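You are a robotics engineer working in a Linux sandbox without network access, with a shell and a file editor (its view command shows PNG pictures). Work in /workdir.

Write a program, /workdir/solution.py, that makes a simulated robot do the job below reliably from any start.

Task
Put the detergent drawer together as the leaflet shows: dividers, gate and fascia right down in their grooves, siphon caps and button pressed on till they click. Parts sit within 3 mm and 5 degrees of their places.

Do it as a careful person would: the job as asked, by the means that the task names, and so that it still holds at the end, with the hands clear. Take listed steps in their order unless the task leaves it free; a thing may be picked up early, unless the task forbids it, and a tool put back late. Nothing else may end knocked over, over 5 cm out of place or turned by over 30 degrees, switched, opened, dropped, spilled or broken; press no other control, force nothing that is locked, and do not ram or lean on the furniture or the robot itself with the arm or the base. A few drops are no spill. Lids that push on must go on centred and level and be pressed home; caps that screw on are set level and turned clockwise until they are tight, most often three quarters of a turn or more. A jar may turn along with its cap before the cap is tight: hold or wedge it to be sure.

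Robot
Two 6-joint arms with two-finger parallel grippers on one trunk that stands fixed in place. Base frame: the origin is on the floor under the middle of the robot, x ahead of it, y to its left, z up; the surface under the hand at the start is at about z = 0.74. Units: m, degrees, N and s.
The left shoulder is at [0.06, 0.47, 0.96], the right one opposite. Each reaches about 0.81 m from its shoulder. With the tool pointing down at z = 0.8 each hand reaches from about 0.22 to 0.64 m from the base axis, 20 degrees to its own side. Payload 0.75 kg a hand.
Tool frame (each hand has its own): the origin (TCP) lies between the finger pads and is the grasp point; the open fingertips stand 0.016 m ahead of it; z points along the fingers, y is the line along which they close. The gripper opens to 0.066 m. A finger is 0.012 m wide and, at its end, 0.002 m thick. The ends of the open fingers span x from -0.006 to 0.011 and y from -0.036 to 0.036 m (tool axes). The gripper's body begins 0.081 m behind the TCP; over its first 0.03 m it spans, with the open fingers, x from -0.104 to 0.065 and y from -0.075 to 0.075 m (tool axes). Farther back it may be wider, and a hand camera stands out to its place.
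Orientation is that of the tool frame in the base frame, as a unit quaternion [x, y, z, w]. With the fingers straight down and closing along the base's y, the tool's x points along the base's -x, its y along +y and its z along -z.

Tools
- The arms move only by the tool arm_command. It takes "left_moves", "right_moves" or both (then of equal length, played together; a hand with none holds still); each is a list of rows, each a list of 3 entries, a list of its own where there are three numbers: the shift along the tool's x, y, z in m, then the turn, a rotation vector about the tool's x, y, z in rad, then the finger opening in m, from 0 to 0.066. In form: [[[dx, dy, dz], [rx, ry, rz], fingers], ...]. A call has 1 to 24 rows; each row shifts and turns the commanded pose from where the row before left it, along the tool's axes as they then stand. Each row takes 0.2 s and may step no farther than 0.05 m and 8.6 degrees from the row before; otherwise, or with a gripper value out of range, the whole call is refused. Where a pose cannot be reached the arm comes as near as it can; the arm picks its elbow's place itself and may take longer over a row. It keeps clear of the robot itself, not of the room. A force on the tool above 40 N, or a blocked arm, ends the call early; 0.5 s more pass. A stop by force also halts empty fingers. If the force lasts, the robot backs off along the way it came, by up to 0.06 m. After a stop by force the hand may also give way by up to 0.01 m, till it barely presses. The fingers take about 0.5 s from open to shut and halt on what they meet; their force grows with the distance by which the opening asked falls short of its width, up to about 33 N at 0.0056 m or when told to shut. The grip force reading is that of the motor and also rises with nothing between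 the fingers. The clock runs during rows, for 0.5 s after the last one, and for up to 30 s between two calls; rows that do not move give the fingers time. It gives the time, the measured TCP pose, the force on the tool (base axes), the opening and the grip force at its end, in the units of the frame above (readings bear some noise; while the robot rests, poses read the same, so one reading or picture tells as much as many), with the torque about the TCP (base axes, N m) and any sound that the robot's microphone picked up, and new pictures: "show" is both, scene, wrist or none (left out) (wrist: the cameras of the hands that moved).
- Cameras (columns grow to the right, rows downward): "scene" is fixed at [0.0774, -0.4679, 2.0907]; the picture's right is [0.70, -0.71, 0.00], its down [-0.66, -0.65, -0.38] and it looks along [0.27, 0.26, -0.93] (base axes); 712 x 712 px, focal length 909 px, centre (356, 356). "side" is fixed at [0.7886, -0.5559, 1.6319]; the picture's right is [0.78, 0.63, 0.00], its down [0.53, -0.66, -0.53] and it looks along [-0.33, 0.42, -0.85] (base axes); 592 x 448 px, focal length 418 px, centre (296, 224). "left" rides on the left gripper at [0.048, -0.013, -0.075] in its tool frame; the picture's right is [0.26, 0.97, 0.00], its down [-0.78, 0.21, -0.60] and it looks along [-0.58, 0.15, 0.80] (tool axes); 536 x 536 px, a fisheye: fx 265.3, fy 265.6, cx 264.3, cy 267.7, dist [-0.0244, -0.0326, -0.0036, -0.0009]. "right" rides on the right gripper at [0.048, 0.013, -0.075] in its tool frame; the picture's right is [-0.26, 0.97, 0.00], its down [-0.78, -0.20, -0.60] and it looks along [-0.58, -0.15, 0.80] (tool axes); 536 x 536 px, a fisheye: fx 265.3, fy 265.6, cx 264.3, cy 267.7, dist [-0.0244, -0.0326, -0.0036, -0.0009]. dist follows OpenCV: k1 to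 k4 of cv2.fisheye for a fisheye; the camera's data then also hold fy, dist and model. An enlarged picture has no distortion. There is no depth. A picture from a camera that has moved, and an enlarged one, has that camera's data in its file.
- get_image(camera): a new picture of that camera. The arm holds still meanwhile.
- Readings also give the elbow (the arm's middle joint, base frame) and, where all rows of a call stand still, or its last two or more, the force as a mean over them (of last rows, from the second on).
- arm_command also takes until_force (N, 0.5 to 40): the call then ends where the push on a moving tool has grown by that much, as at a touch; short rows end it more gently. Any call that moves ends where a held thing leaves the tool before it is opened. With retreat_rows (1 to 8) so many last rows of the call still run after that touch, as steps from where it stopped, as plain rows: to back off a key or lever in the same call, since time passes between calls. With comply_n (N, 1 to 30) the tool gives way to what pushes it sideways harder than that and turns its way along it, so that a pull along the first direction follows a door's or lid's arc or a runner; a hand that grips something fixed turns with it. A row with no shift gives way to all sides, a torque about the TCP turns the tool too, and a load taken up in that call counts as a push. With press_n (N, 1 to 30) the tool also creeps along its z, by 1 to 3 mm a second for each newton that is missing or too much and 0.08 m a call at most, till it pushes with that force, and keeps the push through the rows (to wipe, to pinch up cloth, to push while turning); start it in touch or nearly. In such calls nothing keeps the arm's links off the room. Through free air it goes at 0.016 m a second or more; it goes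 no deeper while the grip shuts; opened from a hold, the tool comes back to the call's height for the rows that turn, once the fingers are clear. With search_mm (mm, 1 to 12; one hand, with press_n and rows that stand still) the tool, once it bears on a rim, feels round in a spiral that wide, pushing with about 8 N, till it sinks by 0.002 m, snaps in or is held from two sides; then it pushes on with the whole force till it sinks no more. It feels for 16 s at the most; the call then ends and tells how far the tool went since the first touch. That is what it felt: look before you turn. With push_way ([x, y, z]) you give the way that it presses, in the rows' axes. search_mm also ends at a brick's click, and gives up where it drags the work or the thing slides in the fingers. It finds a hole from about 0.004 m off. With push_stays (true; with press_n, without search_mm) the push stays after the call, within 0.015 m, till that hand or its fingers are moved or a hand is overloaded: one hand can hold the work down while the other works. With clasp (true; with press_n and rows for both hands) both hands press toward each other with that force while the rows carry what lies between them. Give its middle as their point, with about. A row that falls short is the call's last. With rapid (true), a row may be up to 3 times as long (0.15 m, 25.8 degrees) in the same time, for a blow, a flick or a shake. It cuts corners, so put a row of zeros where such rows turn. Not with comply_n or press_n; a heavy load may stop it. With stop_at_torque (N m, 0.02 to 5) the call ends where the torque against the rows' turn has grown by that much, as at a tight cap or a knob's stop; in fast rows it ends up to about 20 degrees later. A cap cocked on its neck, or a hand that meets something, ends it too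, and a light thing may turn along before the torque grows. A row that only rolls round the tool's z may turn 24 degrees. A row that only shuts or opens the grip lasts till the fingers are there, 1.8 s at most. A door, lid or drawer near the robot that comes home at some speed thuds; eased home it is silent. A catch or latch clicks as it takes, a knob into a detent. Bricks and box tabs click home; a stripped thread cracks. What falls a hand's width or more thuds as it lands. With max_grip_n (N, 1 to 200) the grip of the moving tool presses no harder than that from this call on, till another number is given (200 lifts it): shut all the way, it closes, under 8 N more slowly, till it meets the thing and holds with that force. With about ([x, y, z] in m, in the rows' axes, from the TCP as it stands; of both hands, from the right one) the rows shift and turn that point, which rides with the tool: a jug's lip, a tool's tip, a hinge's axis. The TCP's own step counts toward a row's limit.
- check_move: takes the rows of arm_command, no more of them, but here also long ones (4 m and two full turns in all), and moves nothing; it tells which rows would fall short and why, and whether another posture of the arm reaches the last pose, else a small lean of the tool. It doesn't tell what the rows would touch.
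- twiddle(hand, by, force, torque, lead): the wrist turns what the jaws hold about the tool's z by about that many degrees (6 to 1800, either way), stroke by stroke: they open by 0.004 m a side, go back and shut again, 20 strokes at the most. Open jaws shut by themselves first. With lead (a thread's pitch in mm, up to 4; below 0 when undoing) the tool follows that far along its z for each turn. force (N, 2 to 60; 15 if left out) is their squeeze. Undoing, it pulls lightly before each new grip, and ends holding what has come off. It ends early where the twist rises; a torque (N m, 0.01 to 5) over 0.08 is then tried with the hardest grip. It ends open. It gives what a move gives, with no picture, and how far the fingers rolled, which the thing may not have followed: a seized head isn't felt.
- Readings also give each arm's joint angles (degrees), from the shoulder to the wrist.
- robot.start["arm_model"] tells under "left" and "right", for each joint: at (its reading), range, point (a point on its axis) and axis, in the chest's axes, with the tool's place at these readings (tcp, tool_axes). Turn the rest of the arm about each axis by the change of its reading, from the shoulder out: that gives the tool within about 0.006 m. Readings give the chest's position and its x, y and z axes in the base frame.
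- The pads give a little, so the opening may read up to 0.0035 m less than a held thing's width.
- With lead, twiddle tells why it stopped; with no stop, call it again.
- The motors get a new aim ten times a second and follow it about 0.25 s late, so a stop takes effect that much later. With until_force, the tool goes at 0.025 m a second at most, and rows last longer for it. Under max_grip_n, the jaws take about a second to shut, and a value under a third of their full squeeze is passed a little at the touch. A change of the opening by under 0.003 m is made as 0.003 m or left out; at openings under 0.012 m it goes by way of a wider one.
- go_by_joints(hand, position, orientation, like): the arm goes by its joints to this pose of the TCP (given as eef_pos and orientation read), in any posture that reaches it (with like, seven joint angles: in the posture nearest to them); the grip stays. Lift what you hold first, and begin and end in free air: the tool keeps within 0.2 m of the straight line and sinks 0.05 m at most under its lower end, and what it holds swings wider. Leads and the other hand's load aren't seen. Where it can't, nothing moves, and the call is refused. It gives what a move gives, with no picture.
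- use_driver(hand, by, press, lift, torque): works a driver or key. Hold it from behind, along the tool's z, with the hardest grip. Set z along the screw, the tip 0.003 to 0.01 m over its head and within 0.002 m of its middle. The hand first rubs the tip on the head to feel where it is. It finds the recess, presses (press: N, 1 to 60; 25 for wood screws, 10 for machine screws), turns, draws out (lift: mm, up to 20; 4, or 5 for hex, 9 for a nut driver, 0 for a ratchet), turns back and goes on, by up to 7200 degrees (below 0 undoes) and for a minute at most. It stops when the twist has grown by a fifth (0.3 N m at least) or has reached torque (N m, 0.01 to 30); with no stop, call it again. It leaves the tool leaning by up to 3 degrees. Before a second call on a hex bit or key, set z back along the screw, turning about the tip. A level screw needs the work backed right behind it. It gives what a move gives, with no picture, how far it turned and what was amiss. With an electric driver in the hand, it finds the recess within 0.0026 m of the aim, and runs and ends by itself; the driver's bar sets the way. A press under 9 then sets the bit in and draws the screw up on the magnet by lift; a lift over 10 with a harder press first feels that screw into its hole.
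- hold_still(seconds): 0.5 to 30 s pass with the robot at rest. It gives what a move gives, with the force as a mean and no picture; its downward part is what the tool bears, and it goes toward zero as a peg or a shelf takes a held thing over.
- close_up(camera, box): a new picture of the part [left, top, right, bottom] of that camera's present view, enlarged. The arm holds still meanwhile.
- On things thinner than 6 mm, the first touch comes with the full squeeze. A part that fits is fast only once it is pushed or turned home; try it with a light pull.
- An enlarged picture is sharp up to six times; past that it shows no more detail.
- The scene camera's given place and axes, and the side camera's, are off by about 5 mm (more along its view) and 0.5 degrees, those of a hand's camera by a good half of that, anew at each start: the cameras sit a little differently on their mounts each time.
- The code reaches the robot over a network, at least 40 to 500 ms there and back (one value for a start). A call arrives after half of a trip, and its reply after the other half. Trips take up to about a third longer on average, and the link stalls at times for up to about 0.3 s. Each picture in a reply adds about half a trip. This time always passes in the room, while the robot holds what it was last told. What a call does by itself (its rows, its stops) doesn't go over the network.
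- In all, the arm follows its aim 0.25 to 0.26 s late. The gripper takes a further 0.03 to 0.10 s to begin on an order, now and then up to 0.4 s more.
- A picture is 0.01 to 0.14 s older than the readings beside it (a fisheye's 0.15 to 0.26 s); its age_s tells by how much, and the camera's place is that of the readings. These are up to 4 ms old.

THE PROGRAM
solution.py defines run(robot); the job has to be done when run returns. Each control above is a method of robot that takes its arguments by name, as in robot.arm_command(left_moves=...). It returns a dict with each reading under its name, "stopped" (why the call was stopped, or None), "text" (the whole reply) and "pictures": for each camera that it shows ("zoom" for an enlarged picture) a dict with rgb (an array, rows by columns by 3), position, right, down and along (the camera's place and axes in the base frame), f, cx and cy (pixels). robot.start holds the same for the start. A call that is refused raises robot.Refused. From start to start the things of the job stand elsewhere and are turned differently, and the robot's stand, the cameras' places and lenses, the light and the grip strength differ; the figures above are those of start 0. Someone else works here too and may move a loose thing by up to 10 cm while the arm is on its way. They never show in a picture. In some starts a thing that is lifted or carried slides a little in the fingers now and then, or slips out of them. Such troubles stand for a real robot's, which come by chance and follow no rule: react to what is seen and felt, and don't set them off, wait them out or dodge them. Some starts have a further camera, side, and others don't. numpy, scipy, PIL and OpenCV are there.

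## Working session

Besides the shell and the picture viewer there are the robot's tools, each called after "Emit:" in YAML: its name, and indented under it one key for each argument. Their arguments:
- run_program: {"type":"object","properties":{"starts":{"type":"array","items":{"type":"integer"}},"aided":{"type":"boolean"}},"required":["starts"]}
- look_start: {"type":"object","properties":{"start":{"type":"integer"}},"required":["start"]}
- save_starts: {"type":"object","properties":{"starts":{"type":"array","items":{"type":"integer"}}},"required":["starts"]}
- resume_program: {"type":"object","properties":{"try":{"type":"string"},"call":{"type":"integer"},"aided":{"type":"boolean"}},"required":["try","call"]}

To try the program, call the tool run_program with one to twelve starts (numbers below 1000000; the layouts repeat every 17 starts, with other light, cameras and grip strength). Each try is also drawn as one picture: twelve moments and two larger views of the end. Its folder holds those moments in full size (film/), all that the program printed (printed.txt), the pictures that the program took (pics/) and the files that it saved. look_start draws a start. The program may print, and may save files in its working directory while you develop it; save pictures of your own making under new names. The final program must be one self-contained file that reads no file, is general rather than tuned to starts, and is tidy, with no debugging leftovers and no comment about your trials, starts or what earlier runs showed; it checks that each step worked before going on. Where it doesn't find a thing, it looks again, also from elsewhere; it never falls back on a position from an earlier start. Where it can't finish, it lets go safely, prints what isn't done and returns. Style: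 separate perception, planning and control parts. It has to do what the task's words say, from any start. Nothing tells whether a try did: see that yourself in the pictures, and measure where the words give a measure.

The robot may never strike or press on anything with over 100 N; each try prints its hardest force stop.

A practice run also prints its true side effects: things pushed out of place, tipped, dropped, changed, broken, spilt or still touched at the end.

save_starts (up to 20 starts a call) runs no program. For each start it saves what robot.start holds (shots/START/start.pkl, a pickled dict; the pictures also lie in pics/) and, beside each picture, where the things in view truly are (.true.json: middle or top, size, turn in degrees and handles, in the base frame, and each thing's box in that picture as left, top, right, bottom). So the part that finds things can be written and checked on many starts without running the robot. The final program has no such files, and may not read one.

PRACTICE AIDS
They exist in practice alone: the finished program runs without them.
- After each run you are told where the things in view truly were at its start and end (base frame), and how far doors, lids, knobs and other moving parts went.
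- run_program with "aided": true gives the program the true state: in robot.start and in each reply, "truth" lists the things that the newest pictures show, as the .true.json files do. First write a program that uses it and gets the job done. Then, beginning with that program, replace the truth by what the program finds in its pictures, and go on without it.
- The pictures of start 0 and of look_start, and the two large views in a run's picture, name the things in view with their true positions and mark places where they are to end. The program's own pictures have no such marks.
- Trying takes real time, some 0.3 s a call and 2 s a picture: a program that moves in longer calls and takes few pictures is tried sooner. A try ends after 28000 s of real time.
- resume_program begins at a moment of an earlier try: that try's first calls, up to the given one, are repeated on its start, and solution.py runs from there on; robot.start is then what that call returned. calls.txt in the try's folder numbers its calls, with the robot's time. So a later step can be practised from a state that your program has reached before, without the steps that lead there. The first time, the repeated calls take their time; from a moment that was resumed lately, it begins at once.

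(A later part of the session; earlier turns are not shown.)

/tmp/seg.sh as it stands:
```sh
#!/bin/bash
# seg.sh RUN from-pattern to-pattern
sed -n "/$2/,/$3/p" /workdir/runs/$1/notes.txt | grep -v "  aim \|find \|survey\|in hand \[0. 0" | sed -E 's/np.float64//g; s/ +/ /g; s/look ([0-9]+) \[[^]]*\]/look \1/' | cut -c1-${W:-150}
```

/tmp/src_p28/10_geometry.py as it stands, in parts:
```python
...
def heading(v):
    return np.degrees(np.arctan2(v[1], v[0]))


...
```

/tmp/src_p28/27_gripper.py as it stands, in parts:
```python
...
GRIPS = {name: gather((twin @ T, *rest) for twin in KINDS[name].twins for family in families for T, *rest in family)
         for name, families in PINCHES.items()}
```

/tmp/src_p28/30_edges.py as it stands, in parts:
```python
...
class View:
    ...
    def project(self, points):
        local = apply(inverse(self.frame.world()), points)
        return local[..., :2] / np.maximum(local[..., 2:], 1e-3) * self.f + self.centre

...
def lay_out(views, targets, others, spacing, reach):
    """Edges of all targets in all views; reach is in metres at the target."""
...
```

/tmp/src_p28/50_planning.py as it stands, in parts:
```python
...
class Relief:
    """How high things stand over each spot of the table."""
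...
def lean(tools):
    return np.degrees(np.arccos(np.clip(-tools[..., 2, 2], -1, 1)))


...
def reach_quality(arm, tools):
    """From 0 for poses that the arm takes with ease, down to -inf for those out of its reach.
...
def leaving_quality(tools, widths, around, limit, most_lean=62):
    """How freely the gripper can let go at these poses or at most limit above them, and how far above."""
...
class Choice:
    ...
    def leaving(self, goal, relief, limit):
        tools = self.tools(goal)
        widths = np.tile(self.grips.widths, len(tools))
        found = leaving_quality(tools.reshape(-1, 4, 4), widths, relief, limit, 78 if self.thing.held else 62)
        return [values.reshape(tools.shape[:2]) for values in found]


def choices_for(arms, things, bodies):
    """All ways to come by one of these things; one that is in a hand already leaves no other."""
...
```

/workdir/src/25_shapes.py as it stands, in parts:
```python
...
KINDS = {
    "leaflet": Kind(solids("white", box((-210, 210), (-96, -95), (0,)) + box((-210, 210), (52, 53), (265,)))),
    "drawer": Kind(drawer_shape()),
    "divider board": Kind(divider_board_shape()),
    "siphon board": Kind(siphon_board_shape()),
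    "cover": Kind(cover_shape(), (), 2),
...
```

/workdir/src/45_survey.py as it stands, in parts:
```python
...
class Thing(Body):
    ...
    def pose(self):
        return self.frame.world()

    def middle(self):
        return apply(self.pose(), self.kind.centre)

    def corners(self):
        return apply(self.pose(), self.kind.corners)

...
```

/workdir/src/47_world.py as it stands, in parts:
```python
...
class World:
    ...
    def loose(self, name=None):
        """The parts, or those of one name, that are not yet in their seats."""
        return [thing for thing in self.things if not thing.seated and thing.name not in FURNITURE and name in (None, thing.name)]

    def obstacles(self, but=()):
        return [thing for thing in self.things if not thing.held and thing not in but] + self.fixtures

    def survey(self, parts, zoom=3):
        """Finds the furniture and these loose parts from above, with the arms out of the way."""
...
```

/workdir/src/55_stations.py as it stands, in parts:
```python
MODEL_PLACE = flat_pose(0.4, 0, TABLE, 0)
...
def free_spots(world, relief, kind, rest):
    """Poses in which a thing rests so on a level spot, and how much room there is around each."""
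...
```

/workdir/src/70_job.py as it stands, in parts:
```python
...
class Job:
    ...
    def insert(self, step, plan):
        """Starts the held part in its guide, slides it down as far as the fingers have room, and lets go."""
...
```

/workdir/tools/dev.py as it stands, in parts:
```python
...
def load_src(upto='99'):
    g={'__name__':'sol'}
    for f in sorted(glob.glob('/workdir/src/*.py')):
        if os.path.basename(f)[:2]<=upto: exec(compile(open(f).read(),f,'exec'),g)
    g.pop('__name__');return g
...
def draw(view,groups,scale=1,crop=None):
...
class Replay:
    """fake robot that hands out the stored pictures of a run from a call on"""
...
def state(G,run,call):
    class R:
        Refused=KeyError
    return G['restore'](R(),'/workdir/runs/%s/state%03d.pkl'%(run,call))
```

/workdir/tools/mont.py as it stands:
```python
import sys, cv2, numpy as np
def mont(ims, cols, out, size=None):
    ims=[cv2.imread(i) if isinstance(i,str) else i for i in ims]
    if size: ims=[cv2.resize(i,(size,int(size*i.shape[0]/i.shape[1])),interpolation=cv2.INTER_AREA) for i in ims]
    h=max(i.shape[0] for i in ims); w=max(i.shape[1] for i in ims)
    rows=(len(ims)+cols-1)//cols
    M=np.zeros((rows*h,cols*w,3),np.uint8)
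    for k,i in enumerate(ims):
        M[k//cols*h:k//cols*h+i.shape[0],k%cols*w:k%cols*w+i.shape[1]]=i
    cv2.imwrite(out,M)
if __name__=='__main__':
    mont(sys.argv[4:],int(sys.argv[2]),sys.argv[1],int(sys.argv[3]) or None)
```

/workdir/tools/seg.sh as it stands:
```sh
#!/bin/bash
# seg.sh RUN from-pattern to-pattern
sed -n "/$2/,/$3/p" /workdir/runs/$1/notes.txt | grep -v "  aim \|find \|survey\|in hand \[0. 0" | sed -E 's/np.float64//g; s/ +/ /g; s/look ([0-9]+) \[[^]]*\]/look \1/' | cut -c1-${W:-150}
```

```bash
cd /workdir; W=175 tools/seg.sh 046_start8 "DROP fascia 7" "GAVE" | grep -v checkpoint | head -70
```

```text
[306 789s] DROP fascia 7 22 [0.54 0.23 0.82]
[307 791s] TROUBLE DROP fascia 7/22
[319 800s] cap end 40 0.74 0.34 0.65 0.05 0.01
[322 829s] heights [-6.9 -3.37 -4.22 -4.93 -5.61 -6.51]
[322 829s] look 71 drawe:0.72 gate:0.62 long :0.62 short:0.57 short:0.48 divid:0.77 fasci:0.21
[322 829s] off seat fascia 0.21 [ 0.44 -0.04 6.27] 7.206225449295927
[340 839s] cap end 40 0.62 0.34 0.64 0.08 -0.05
[340 839s] next fascia None -inf best -2.9
[340 839s] station [0.38 0.01] 171 -3.2 -3.2
[343 882s] look 72 drawe:0.76 long :0.52 short:0.54 short:0.57 divid:0.83 sipho:0.66 cover:0.90 fasci:0.22
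[343 882s] slide to [0.38 0.01] 170.90947247137657 10
[343 882s] take drawer right -1.77 lean 0.0 [72.2 56.5 46. ] 0.003 0.013000000000000001
[346 888s] look 73 drawe:0.77 long :0.49 sipho:0.69 cover:0.80 fasci:0.71
[348 892s] look 74 drawe:0.75 long :0.50 sipho:0.68 cover:0.80 fasci:0.69
[350 897s] gripped [-1.16 -0.37 -0.07] 0.0025
[356 910s] look 75 drawe:0.69 long :0.55 short:0.64 short:0.60 divid:0.73 sipho:0.78 cover:0.68 fasci:0.25
[356 910s] slid to [0.38 0. ] 170.96266815212815
[356 910s] next fascia -3.7 -3.7 best -3.4
[360 924s] look 76 drawe:0.71 long :0.68 fasci:0.40
[360 924s] next fascia None -inf best -3.9
[360 924s] station [0.37 0. ] 91 -4.0 -4.0
[364 943s] look 77 drawe:0.74 gate:0.63 long :0.61 short:0.62 divid:0.81 fasci:0.24
[364 943s] slide to [0.37 0. ] 90.84439033891334 9
[364 943s] take drawer left -1.74 lean 0.0 [ 72.2 -56.5 46. ] 0.003 0.013000000000000001
[367 949s] look 78 drawe:0.65 long :0.63 divid:0.70
[369 953s] look 79 drawe:0.66 long :0.63 divid:0.82
[374 965s] gripped [ 0.31 0.44 -0.01] 0.0025
[380 978s] look 80 drawe:0.75 gate:0.66 long :0.58 divid:0.35 sipho:0.73 cover:0.67 fasci:0.20
[380 978s] slid to [0.37 0. ] 92.48902439819541
[380 978s] next fascia -4.3 -4.3 best -3.9
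[385 999s] look 81 drawe:0.74 gate:0.54 long :0.63 divid:0.81 sipho:0.84 fasci:0.24
[385 999s] TROUBLE the fascia is not where it was
[396 1010s] cap end 40 0.75 0.34 0.65 0.05 0.02
[412 1010s] cap end 40 0.6 0.35 0.63 0.08 -0.06
[412 1010s] next fascia -2.9 -2.9 best -2.9
[415 1073s] look 82 drawe:0.77 fasci:0.48
[415 1073s] take fascia right -2.77 lean 30.0 [-6. 2.08 71.19] 0.012 0.013000000000000001
[418 1079s] look 83 fasci:0.45
[420 1082s] look 84 sipho:0.69 fasci:0.25
[421 1082s] look 85 sipho:0.74 fasci:0.22
[421 1082s] TROUBLE the fascia is not where it was
[430 1094s] cap end 40 0.69 0.34 0.55 0.02 -0.0
[430 1094s] next fascia -4.0 -4.0 best -4.0
[433 1123s] look 86 drawe:0.71 fasci:0.47
[433 1123s] next fascia -8.4 -8.4 best -5.8
[433 1123s] station [0.34 0. ] 82 -6.0 -6.0
[438 1148s] look 87 drawe:0.77 gate:0.41 long :0.70 short:0.64 short:0.45 divid:0.80
[438 1148s] slide to [0.34 0. ] 82.46802122585572 3
[438 1148s] take drawer left -1.68 lean 0.0 [ 77.8 -56.5 46. ] 0.003 0.013000000000000001
[441 1154s] look 88 drawe:0.77 gate:0.30 long :0.65 short:0.67 divid:0.82
[443 1158s] look 89 drawe:0.77 gate:0.27 long :0.64 short:0.70 divid:0.82
[447 1168s] gripped [ 0.98 -0.32 0.26] 0.0025
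[452 1176s] look 90 drawe:0.77 gate:0.34 long :0.65 short:0.70 divid:0.80
[452 1176s] slid to [0.34 0. ] 83.34298081111167
[452 1176s] next fascia -6.1 -6.1 best -5.8
[458 1202s] look 91 drawe:0.58 divid:0.85 sipho:0.81 fasci:0.21
[458 1202s] TROUBLE the fascia is not where it was
[467 1213s] cap end 40 0.68 0.34 0.55 0.02 -0.0
[467 1213s] next fascia -4.2 -4.2 best -3.9
[470 1242s] look 92 fasci:0.36
[470 1242s] take fascia right -3.73 lean 42.0 [-6. 3.26 70.84] 0.012 0.013000000000000001
[474 1251s] look 93 drawe:0.34 fasci:0.40
[474 1251s] lies otherwise ((0.012321710622560102), (179.89174433965874))
[475 1254s] next fascia -4.9 -4.9 best -4.9
[479 1267s] look 94 drawe:0.63 long :0.45 sipho:0.82 divid:0.82 fasci:0.25
[479 1267s] TROUBLE the fascia is not where it was
[490 1278s] cap end 40 0.74 0.34 0.65 0.05 0.02
[506 1278s] cap end 40 0.55 0.35 0.64 0.08 -0.08
[506 1278s] next fascia -4.4 -4.4 best -4.1
[509 1341s] look 95 fasci:0.39
```

```bash
cd /workdir && grep survey runs/046_start8/notes.txt | sed 's/np.float64//g; s/.*leaflet//' | tail -9 | cut -c1-200; f=$(ls runs/046_start8/pics/*_scene.png | tail -3 | head -1); rm -f view/a.png; python3 tools/mont.py view/a.png 3 520 $f runs/046_start8/look0{72,73,76,81,82}.jpg
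```

```text
[412 1010s] survey [('drawer', (0.57)), ('gate', (0.54)), ('long divider', (0.63)), ('short divider', 0.0), ('short divider', (0.47)), ('divider board', (0.64)), ('siphon board', (0.61)), ('cover', (0
[430 1094s] survey [('drawer', (0.63)), ('gate', 0.0), ('long divider', 0.0), ('short divider', 0.0), ('short divider', 0.0), ('divider board', (0.7)), ('siphon board', (0.7)), ('cover', (0.78)), ('ca
[467 1213s] survey [('drawer', (0.64)), ('gate', (0.38)), ('long divider', (0.03)), ('short divider', 0.0), ('short divider', 0.0), ('siphon board', (0.7)), ('divider board', (0.7)), ('cover', (0.78))
[490 1278s] survey [('drawer', (0.62)), ('gate', (0.46)), ('long divider', (0.45)), ('short divider', 0.0), ('short divider', 0.0), ('divider board', (0.69)), ('siphon board', (0.67)), ('cover', (0.7)
[506 1278s] survey [('drawer', (0.59)), ('gate', (0.46)), ('long divider', (0.45)), ('short divider', 0.0), ('short divider', 0.0), ('divider board', (0.64)), ('siphon board', (0.61)), ('cover', (0.66
[533 1382s] survey [('drawer', (0.62)), ('gate', 0.0), ('long divider', 0.0), ('short divider', 0.0), ('short divider', 0.0), ('divider board', (0.69)), ('siphon board', (0.66)), ('cover', (0.7)), ('c
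[566 1475s] survey [('drawer', (0.65)), ('gate', 0.0), ('long divider', 0.0), ('short divider', 0.0), ('short divider', 0.0), ('divider board', (0.7)), ('siphon board', (0.7)), ('cover', (0.78)), ('ca
[577 1518s] survey [('drawer', (0.65)), ('gate', 0.0), ('long divider', 0.0), ('short divider', 0.0), ('short divider', 0.0), ('divider board', (0.7)), ('siphon board', (0.7)), ('cover', (0.76)), ('ca
[584 1518s] survey [('drawer', (0.65)), ('gate', 0.0), ('long divider', 0.0), ('short divider', 0.0), ('short divider', 0.0), ('siphon board', (0.7)), ('divider board', (0.7)), ('cover', (0.78)), ('ca
```

View /workdir/view/a.png

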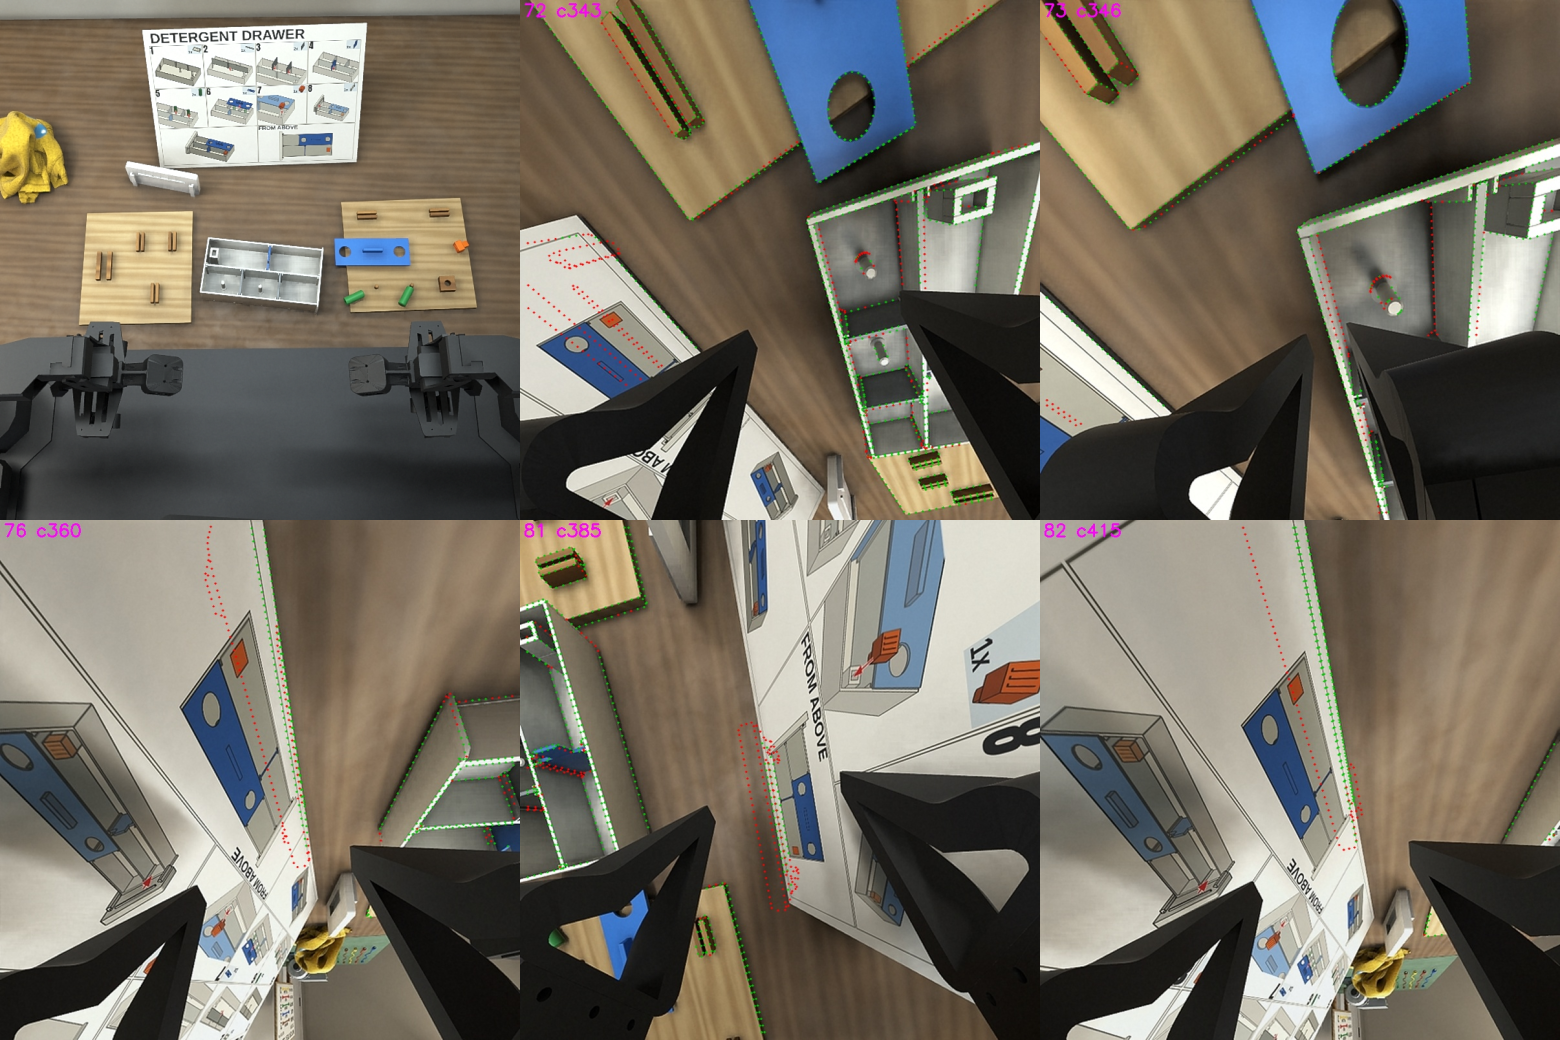

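```bash
cd /workdir && cat > exp/drop2.py <<'EOF'
"""re-survey offline after a trouble checkpoint; draws it: drop2.py RUN:call[:zoom] ..."""
import sys,time;sys.path.insert(0,'tools')
from dev import *
G=load_src();globals().update(G)
def desc(t):
    T=t.pose();return '%s mid %s up %s yaw %.0f score %.2f'%(t.name,t.middle().round(3),T[2,:3].round(2),heading(T[:3,1]),t.score)
ims=[]
for a in sys.argv[1:]:
    run,call,*z=a.split(':');call=int(call)
    J,ex=state(G,run,call);w=J.world
    for arm in J.arms:
        if arm.holds: arm.holds.grip=None;arm.holds=None
    w.__dict__.setdefault('phantoms',[])
    R=Replay('runs/'+run,call);w.camera.robot=R
    views=[];v0=w.camera.view
    def view(*a): views.append(v0(*a));return views[-1]
    w.camera.view=view
    if os.environ.get('V'): G['note']=lambda *a:print('     ',*a)
    t0=time.time();w.survey([s.name for s in J.steps],*map(int,z));print(a,'survey',round(time.time()-t0))
    for t in w.things:
        if not t.seated and (t.name in ('leaflet','fascia','long divider','drawer') or os.environ.get('A')): print('  ',desc(t))
    v=views[0];im=draw(v,lay_out([v],w.things,[],7,0.001))
    px=np.vstack([v.project(t.corners()) for t in w.things if t.name!='leaflet']);lo=np.maximum(px.min(0)-60,0).astype(int);hi=(px.max(0)+60).astype(int)
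    im=im[lo[1]:hi[1],lo[0]:hi[0]];k=1500/im.shape[1];ims.append(cv2.resize(im,(1500,int(im.shape[0]*k)),interpolation=cv2.INTER_AREA))
cv2.imwrite('view/a.png',np.vstack(ims))
EOF
rm -f view/a.png; V=1 python3 exp/drop2.py 046_start8:307; sed -n '/class FixedCamera/,/class HandCamera/p' src/40_cameras.py
```

```text
class FixedCamera:
    """A camera in the room; stitches enlarged pictures into one sharp view of a region."""

    def __init__(self, robot, name):
        self.robot, self.name = robot, name
        self.frame = Frame(camera_pose(robot.start["pictures"][name]), spread=(4, 4, 9, 0.4, 0.4, 0.1))

    def view(self, region, zoom=3):
        """A view of the convex region spanned by these points."""
        picture = self.robot.get_image(camera=self.name)["pictures"][self.name]
        whole = View(picture, self.frame)
        wanted = np.zeros(whole.rgb.shape[:2], np.uint8)
        cv2.fillConvexPoly(wanted, cv2.convexHull(np.round(whole.project(region)).astype(np.int32)), 1)
        canvas = cv2.resize(whole.rgb, None, fx=zoom, fy=zoom, interpolation=cv2.INTER_CUBIC).astype(np.float32)
        sharp = dict(f=picture["f"] * zoom, cx=picture["cx"] * zoom, cy=picture["cy"] * zoom)
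        width, height = whole.size // zoom + 2
        rows = np.flatnonzero(wanted.any(1))
        for top in self._starts(rows, height, whole.size[1]):
            columns = np.flatnonzero(wanted[top:top + height].any(0))
            for left in self._starts(columns, width, whole.size[0]):
                part = [int(v) for v in (left, top, left + width, top + height)]
                self._paste(canvas, sharp, self.robot.close_up(camera=self.name, box=part)["pictures"]["zoom"])
        return View(dict(sharp, rgb=canvas), self.frame)

    @staticmethod
    def _starts(indices, size, limit):
        if not len(indices):
            return []
        count = (indices[-1] - indices[0]) // size + 1
        first = (indices[0] + indices[-1] + 1 - count * size) // 2
        return np.clip(first + size * np.arange(count), 0, limit - size)

    @staticmethod
    def _paste(canvas, camera, tile):
        """Lays a tile on the canvas; a tile that is exposed for longer only adds its fine detail."""
        scale = camera["f"] / tile["f"]
        corner = np.array([camera["cx"], camera["cy"]]) - scale * np.array([tile["cx"], tile["cy"]])
        low = np.maximum(np.ceil(corner), 0).astype(int)
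        high = np.minimum(corner + scale * np.array(tile["rgb"].shape[1::-1]), canvas.shape[1::-1]).astype(int)
        warp = np.c_[np.eye(2) * scale, corner - low + (scale - 1) / 2]
        patch = cv2.warpAffine(tile["rgb"].astype(np.float32), warp, tuple(int(v) for v in high - low),
                               flags=cv2.INTER_CUBIC, borderMode=cv2.BORDER_REPLICATE)
        old = canvas[low[1]:high[1], low[0]:high[0]]
        patch = np.maximum(patch, 0) + 1
        gain = np.median((old[::5, ::5] + 1) / patch[::5, ::5], axis=(0, 1))
        if gain.mean() < 1:
            gain = cv2.GaussianBlur(old + 1, (0, 0), 3) / cv2.GaussianBlur(patch, (0, 0), 3)
        old[:] = patch * gain


class HandCamera:Traceback (most recent call last):
  File "/workdir/exp/drop2.py", line 10, in <module>
    J,ex=state(G,run,call);w=J.world
         ~~~~~^^^^^^^^^^^^
  File "/workdir/tools/dev.py", line 55, in state
    return G['restore'](R(),'/workdir/runs/%s/state%03d.pkl'%(run,call))
           ~~~~~~~~~~~~^^^^^^^^^^^^^^^^^^^^^^^^^^^^^^^^^^^^^^^^^^^^^^^^^
  File "/workdir/src/05_dev.py", line 49, in restore
    job, extra, _dev['calls'], _dev['n'] = U(open(path, 'rb')).load()  #DEV
                                           ~~~~~~~~~~~~~~~~~~~~~~~~^^
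  File "/workdir/src/05_dev.py", line 48, in persistent_load
    return robot if p[0] == 'robot' else globals()[p[1]] if p[0] == 'class' else KINDS[p[1]] if p[0] == 'kind' else KINDS[p[1]].solids  #DEV
                                         ~~~~~~~~~^^^^^^
KeyError: 'Dropper'
```

View /workdir/view/a.png

```text
The path /workdir/view/a.png does not exist. Please provide a valid path.
```

```bash
cd /workdir && sed -i "s/else globals()\[p\[1\]\] if p\[0\] == 'class'/else globals().get(p[1], Job) if p[0] == 'class'/" src/05_dev.py && V=1 python3 exp/drop2.py 046_start8:307 | sed 's/np.float64//g' | cut -c1-200
```

```text
      find siphon board 0.67
      find divider board 0.71
      find leaflet 0.06
      find cover 0.52
      find cap 0.66
      find cap 0.56
      find button 0.39
      find fascia 0.26
      survey [('drawer', (0.59)), ('gate', 0.0), ('long divider', 0.0), ('short divider', 0.0), ('short divider', 0.0), ('divider board', (0.71)), ('siphon board', (0.67)), ('cover', (0.52)), ('cap', 
046_start8:307 survey 13
   drawer mid [ 0.39 -0.01  0.76] up [-0.  0.  1.] yaw -9 score 0.59[ WARN:0@13.443] global loadsave.cpp:1063 imwrite_ Unsupported depth image for selected encoder is fallbacked to CV_8U.
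```

View /workdir/view/a.png

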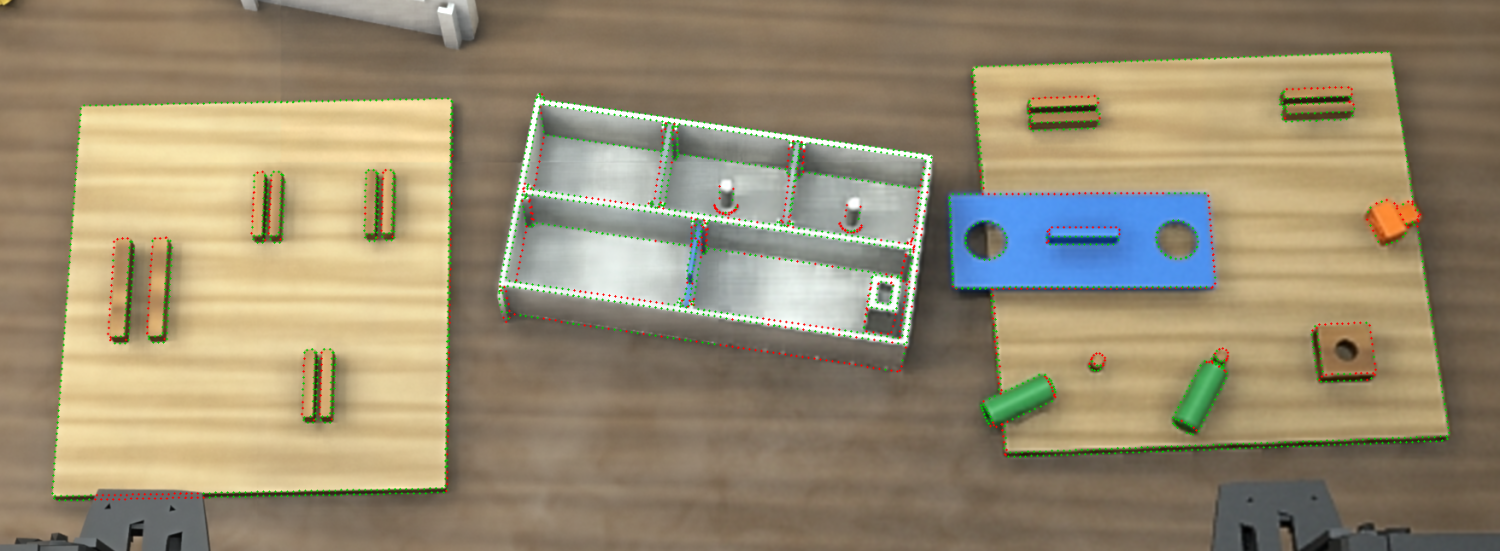

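```bash
cd /workdir && W=165 tools/seg.sh 046_start10 "DROP long divider 4" "TROUBLE the long divider does not" | grep -v "checkpoint\|cap end" | head -48
```

```text
[39 91s] DROP long divider 4 11 [ 0.56 -0.24 0.85]
[40 92s] TROUBLE DROP long divider 4/11
[54 133s] look 5 drawe:0.77 sipho:0.72 cover:0.74 long :0.69 long :0.04
[54 133s] off seat long divider 0.04 [-0.02 0.04 4.01] 4.606725403392305
[54 133s] next long divider None -inf best -inf
[59 163s] look 6 sipho:0.58 long :0.54
[59 163s] take long divider right -3.66 lean 25.0 [-10. -19.34 28.45] 0.0086 0.013000000000000001
[62 169s] look 7 sipho:0.52 long :0.67
[64 172s] look 8 sipho:0.52 long :0.61
[67 178s] gripped [ 0.73 -0.19 -0.28] 0.0072
[70 181s] look 9 sipho:0.67 long :0.59
[70 181s] set down at [ 0.5 -0.43 0.75] [ 0. -1. 0.]
[73 188s] look 10 sipho:0.92 long :0.60
[79 198s] look 11 sipho:0.91 long :0.62
[79 198s] next long divider None -inf best -inf
[83 222s] look 12 drawe:0.23 sipho:0.70 cover:0.59 long :0.74
[83 222s] take long divider right -2.54 lean 1.0 [-10. -17.9 29.2] 0.0086 0.013000000000000001
[86 229s] look 13 sipho:0.50 long :0.63
[88 232s] look 14 sipho:0.54 long :0.57
[91 238s] gripped [-0.28 0.3 0.65] 0.0072
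[94 240s] look 15 drawe:0.26 sipho:0.59 long :0.53 fasci:0.20
[94 240s] set down at [ 0.57 -0.43 0.75] [ 0. -1. 0.]
[97 246s] look 16 drawe:0.07 divid:0.24 sipho:0.54 long :0.56
[103 256s] look 17 drawe:0.33 divid:0.42 sipho:0.71 cover:0.51 long :0.67
[103 256s] next long divider None -inf best -inf
[106 272s] look 18 drawe:0.22 sipho:0.74 cover:0.55 long :0.75
[106 272s] take long divider right -2.53 lean 1.0 [-10. -17.9 29.2] 0.0086 0.013000000000000001
[109 277s] look 19 sipho:0.64 long :0.64
[111 280s] look 20 sipho:0.66 long :0.57
[113 284s] gripped [1.09 1.37 1.31] 0.0072
[116 287s] look 21 sipho:0.67 long :0.57
[116 287s] set down at [ 0.45 -0.43 0.75] [ 0. -1. 0.]
[119 293s] look 22 drawe:0.40 sipho:0.55 cover:0.51 long :0.57
[125 304s] look 23 drawe:0.33 divid:0.55 sipho:0.71 cover:0.61 cap:0.47 long :0.67
[125 304s] next long divider None -inf best -inf
[128 326s] look 24 drawe:0.10 sipho:0.73 cover:0.64 long :0.78
[128 326s] take long divider right -2.5 lean 0.0 [-10. -17.9 29.2] 0.0086 0.013000000000000001
[131 332s] look 25 sipho:0.43 cover:0.42 long :0.66
[133 336s] look 26 sipho:0.44 cover:0.60 long :0.57
[135 339s] gripped [0.58 1.95 0.64] 0.0072
[138 342s] look 27 drawe:0.38 sipho:0.69 cover:0.60 long :0.55 fasci:0.23
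[138 342s] set down at [ 0.52 -0.43 0.75] [ 0. -1. 0.]
[141 348s] look 28 drawe:0.21 sipho:0.51 long :0.54
[147 359s] look 29 drawe:0.33 divid:0.42 sipho:0.66 cover:0.54 long :0.69
[147 359s] next long divider None -inf best -inf
[150 373s] look 30 drawe:0.20 sipho:0.70 cover:0.65 long :0.72
[150 373s] take long divider right -2.51 lean 0.0 [-10. -17.9 29.2] 0.0086 0.013000000000000001
[153 379s] look 31 sipho:0.59 long :0.63
```

```bash
cd /workdir && grep "checkpoint trouble" runs/046_start10/notes.txt | head -3; cat > /tmp/d.py <<'EOF'
import sys,time;sys.path.insert(0,'tools')
from dev import *
G=load_src();globals().update(G)
J,_=state(G,'046_start10',int(sys.argv[1]));w=J.world;arms=J.arms;step=J.steps[0]
thing=w.loose(step.name)[0];print(thing.pose())
choices=choices_for(arms,[thing],w.obstacles())
for c in choices:
    print(c.arm.side,len(c.grips),c.quality.round(1),lean(thing.pose()@c.grips.poses).round(),lean(c.grips.poses).round())
    print(c.leaving(MODEL_PLACE,Relief([]),0.002))
kind,grips=KINDS[step.name],GRIPS[step.name]
print(leaving_quality(MODEL_PLACE @ grips.poses, grips.widths, Relief([]), 0.002)[0][~grips.seats].round(1))
relief=Relief(w.obstacles(but=[thing]))
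for rest in kind.steady:
    goals,q=free_spots(w,relief,kind,rest);print(len(goals),q[:5],q.min())
    if rest[2,2]>.9:
        for c in choices:
            tools=goals[:,None]@c.grips.poses
            r=reach_quality(c.arm,tools)+c.quality+c.leaving(MODEL_PLACE,Relief([]),0.002)[0][0];print(np.sort(r.max(1)+q)[::-1][:5])
EOF
python3 /tmp/d.py $(grep "checkpoint trouble" runs/046_start10/notes.txt | sed -n 2p | grep -o "^\[[0-9]*" | tr -d '[')
```

```text
[40 92s] checkpoint trouble
[287 672s] checkpoint trouble
[539 1246s] checkpoint trouble
[[-1.    0.    0.    0.52]
 [-0.   -0.   -1.   -0.43]
 [-0.   -1.    0.    0.74]
 [ 0.    0.    0.    1.  ]]
right 5 [-3.5 -2.4 -2.4 -3.1 -2.6] [ 0. 30. 30. 38. 38.] [ 90. 120. 120. 128. 128.]
[array([[-inf, -inf, -inf, -inf, -inf]]), array([[0., 0., 0., 0., 0.]])]
[-inf -inf -inf -inf -0.5 -inf -inf -inf -0.5 -1.  -inf -inf -0.5 -0.5 -inf -inf -0.5 -0.5 -inf -inf -inf -inf -0.5 -inf -inf -inf -0.5 -1.  -inf -inf -0.5 -0.5 -inf -inf -0.5 -0.5 -inf -inf -inf
 -0.5 -inf -inf -1.  -0.5 -inf -inf -0.5 -0.5 -inf -inf -0.5 -0.5 -inf -inf]
264 [-0.35 -0.32 -0.33 -0.35 -0.33] -9.517235919425467
[-inf -inf -inf -inf -inf]
112 [-1.45 -1.45 -2.06 -2.06 -2.06] -6.722324760899499
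112 [-1.45 -1.45 -2.06 -2.06 -2.06] -6.7223247608994985
```

```bash
cd /workdir; wc -l src/*; cat tools/mk.sh; cat exp/e21.py; cat exp/e40.py
```

```text
    10 src/00_head.py
    50 src/05_dev.py
   135 src/10_geometry.py
    72 src/20_kinematics.py
   177 src/25_shapes.py
   124 src/27_gripper.py
   402 src/30_edges.py
    64 src/35_calibration.py
   107 src/40_cameras.py
   428 src/45_survey.py
   269 src/47_world.py
   247 src/50_planning.py
   456 src/55_stations.py
   158 src/60_arm.py
   472 src/70_job.py
  3171 total
#!/bin/bash
# dev build: src + experiment
cd /workdir; for f in src/*.py $1; do cat $f; echo; echo; done > solution.py; python3 -c "import ast;ast.parse(open('solution.py').read())"
def run(robot):
    robot=Log(robot);J=Job(robot);J.run()
class Dropper(Job):
    def insert(self, step, plan):
        if self.drops.get(step.name, 0) > 0:
            self.drops[step.name] -= 1
            arm = plan.arm
            entry = Entry(step, plan, self.world.drawer)
            step.goal = entry.goal
            way = plan_way(arm, entry.tool_aloft(), Relief(self.world.obstacles()))
            n = int(max(0, self.rng.uniform(-0.3, 1)) * len(way))
            if n: arm.follow(way[:n], ease=False, exact=False)
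            note("DROP", step.name, n, len(way), plan.thing.middle())
            arm.grip(arm.held_width + 0.012)
            raise Trouble("DROP %s %d/%d" % (step.name, n, len(way)))
        Job.insert(self, step, plan)
    def carry_on(self):
        for step in self.steps:
            if step.name in self.skip: continue
            if not step.done and not self.persist(lambda: self.carry_out(step), 9):
                print("GAVE UP", step.name)
                self.persist(self.put_away, 2)
                if step.name == "long divider": self.skip += ("short divider", "gate")
        self.persist(self.put_away, 3)
        self.persist(self.start_afresh, 2)
def run(robot):
    robot=Log(robot);J=Dropper(robot);J.rng=np.random.default_rng(int(robot.start['pictures']['scene']['rgb'].sum())%1000)
    J.drops={"long divider":2,"fascia":3};J.skip=("cap","cover","button")
    J.run()
```

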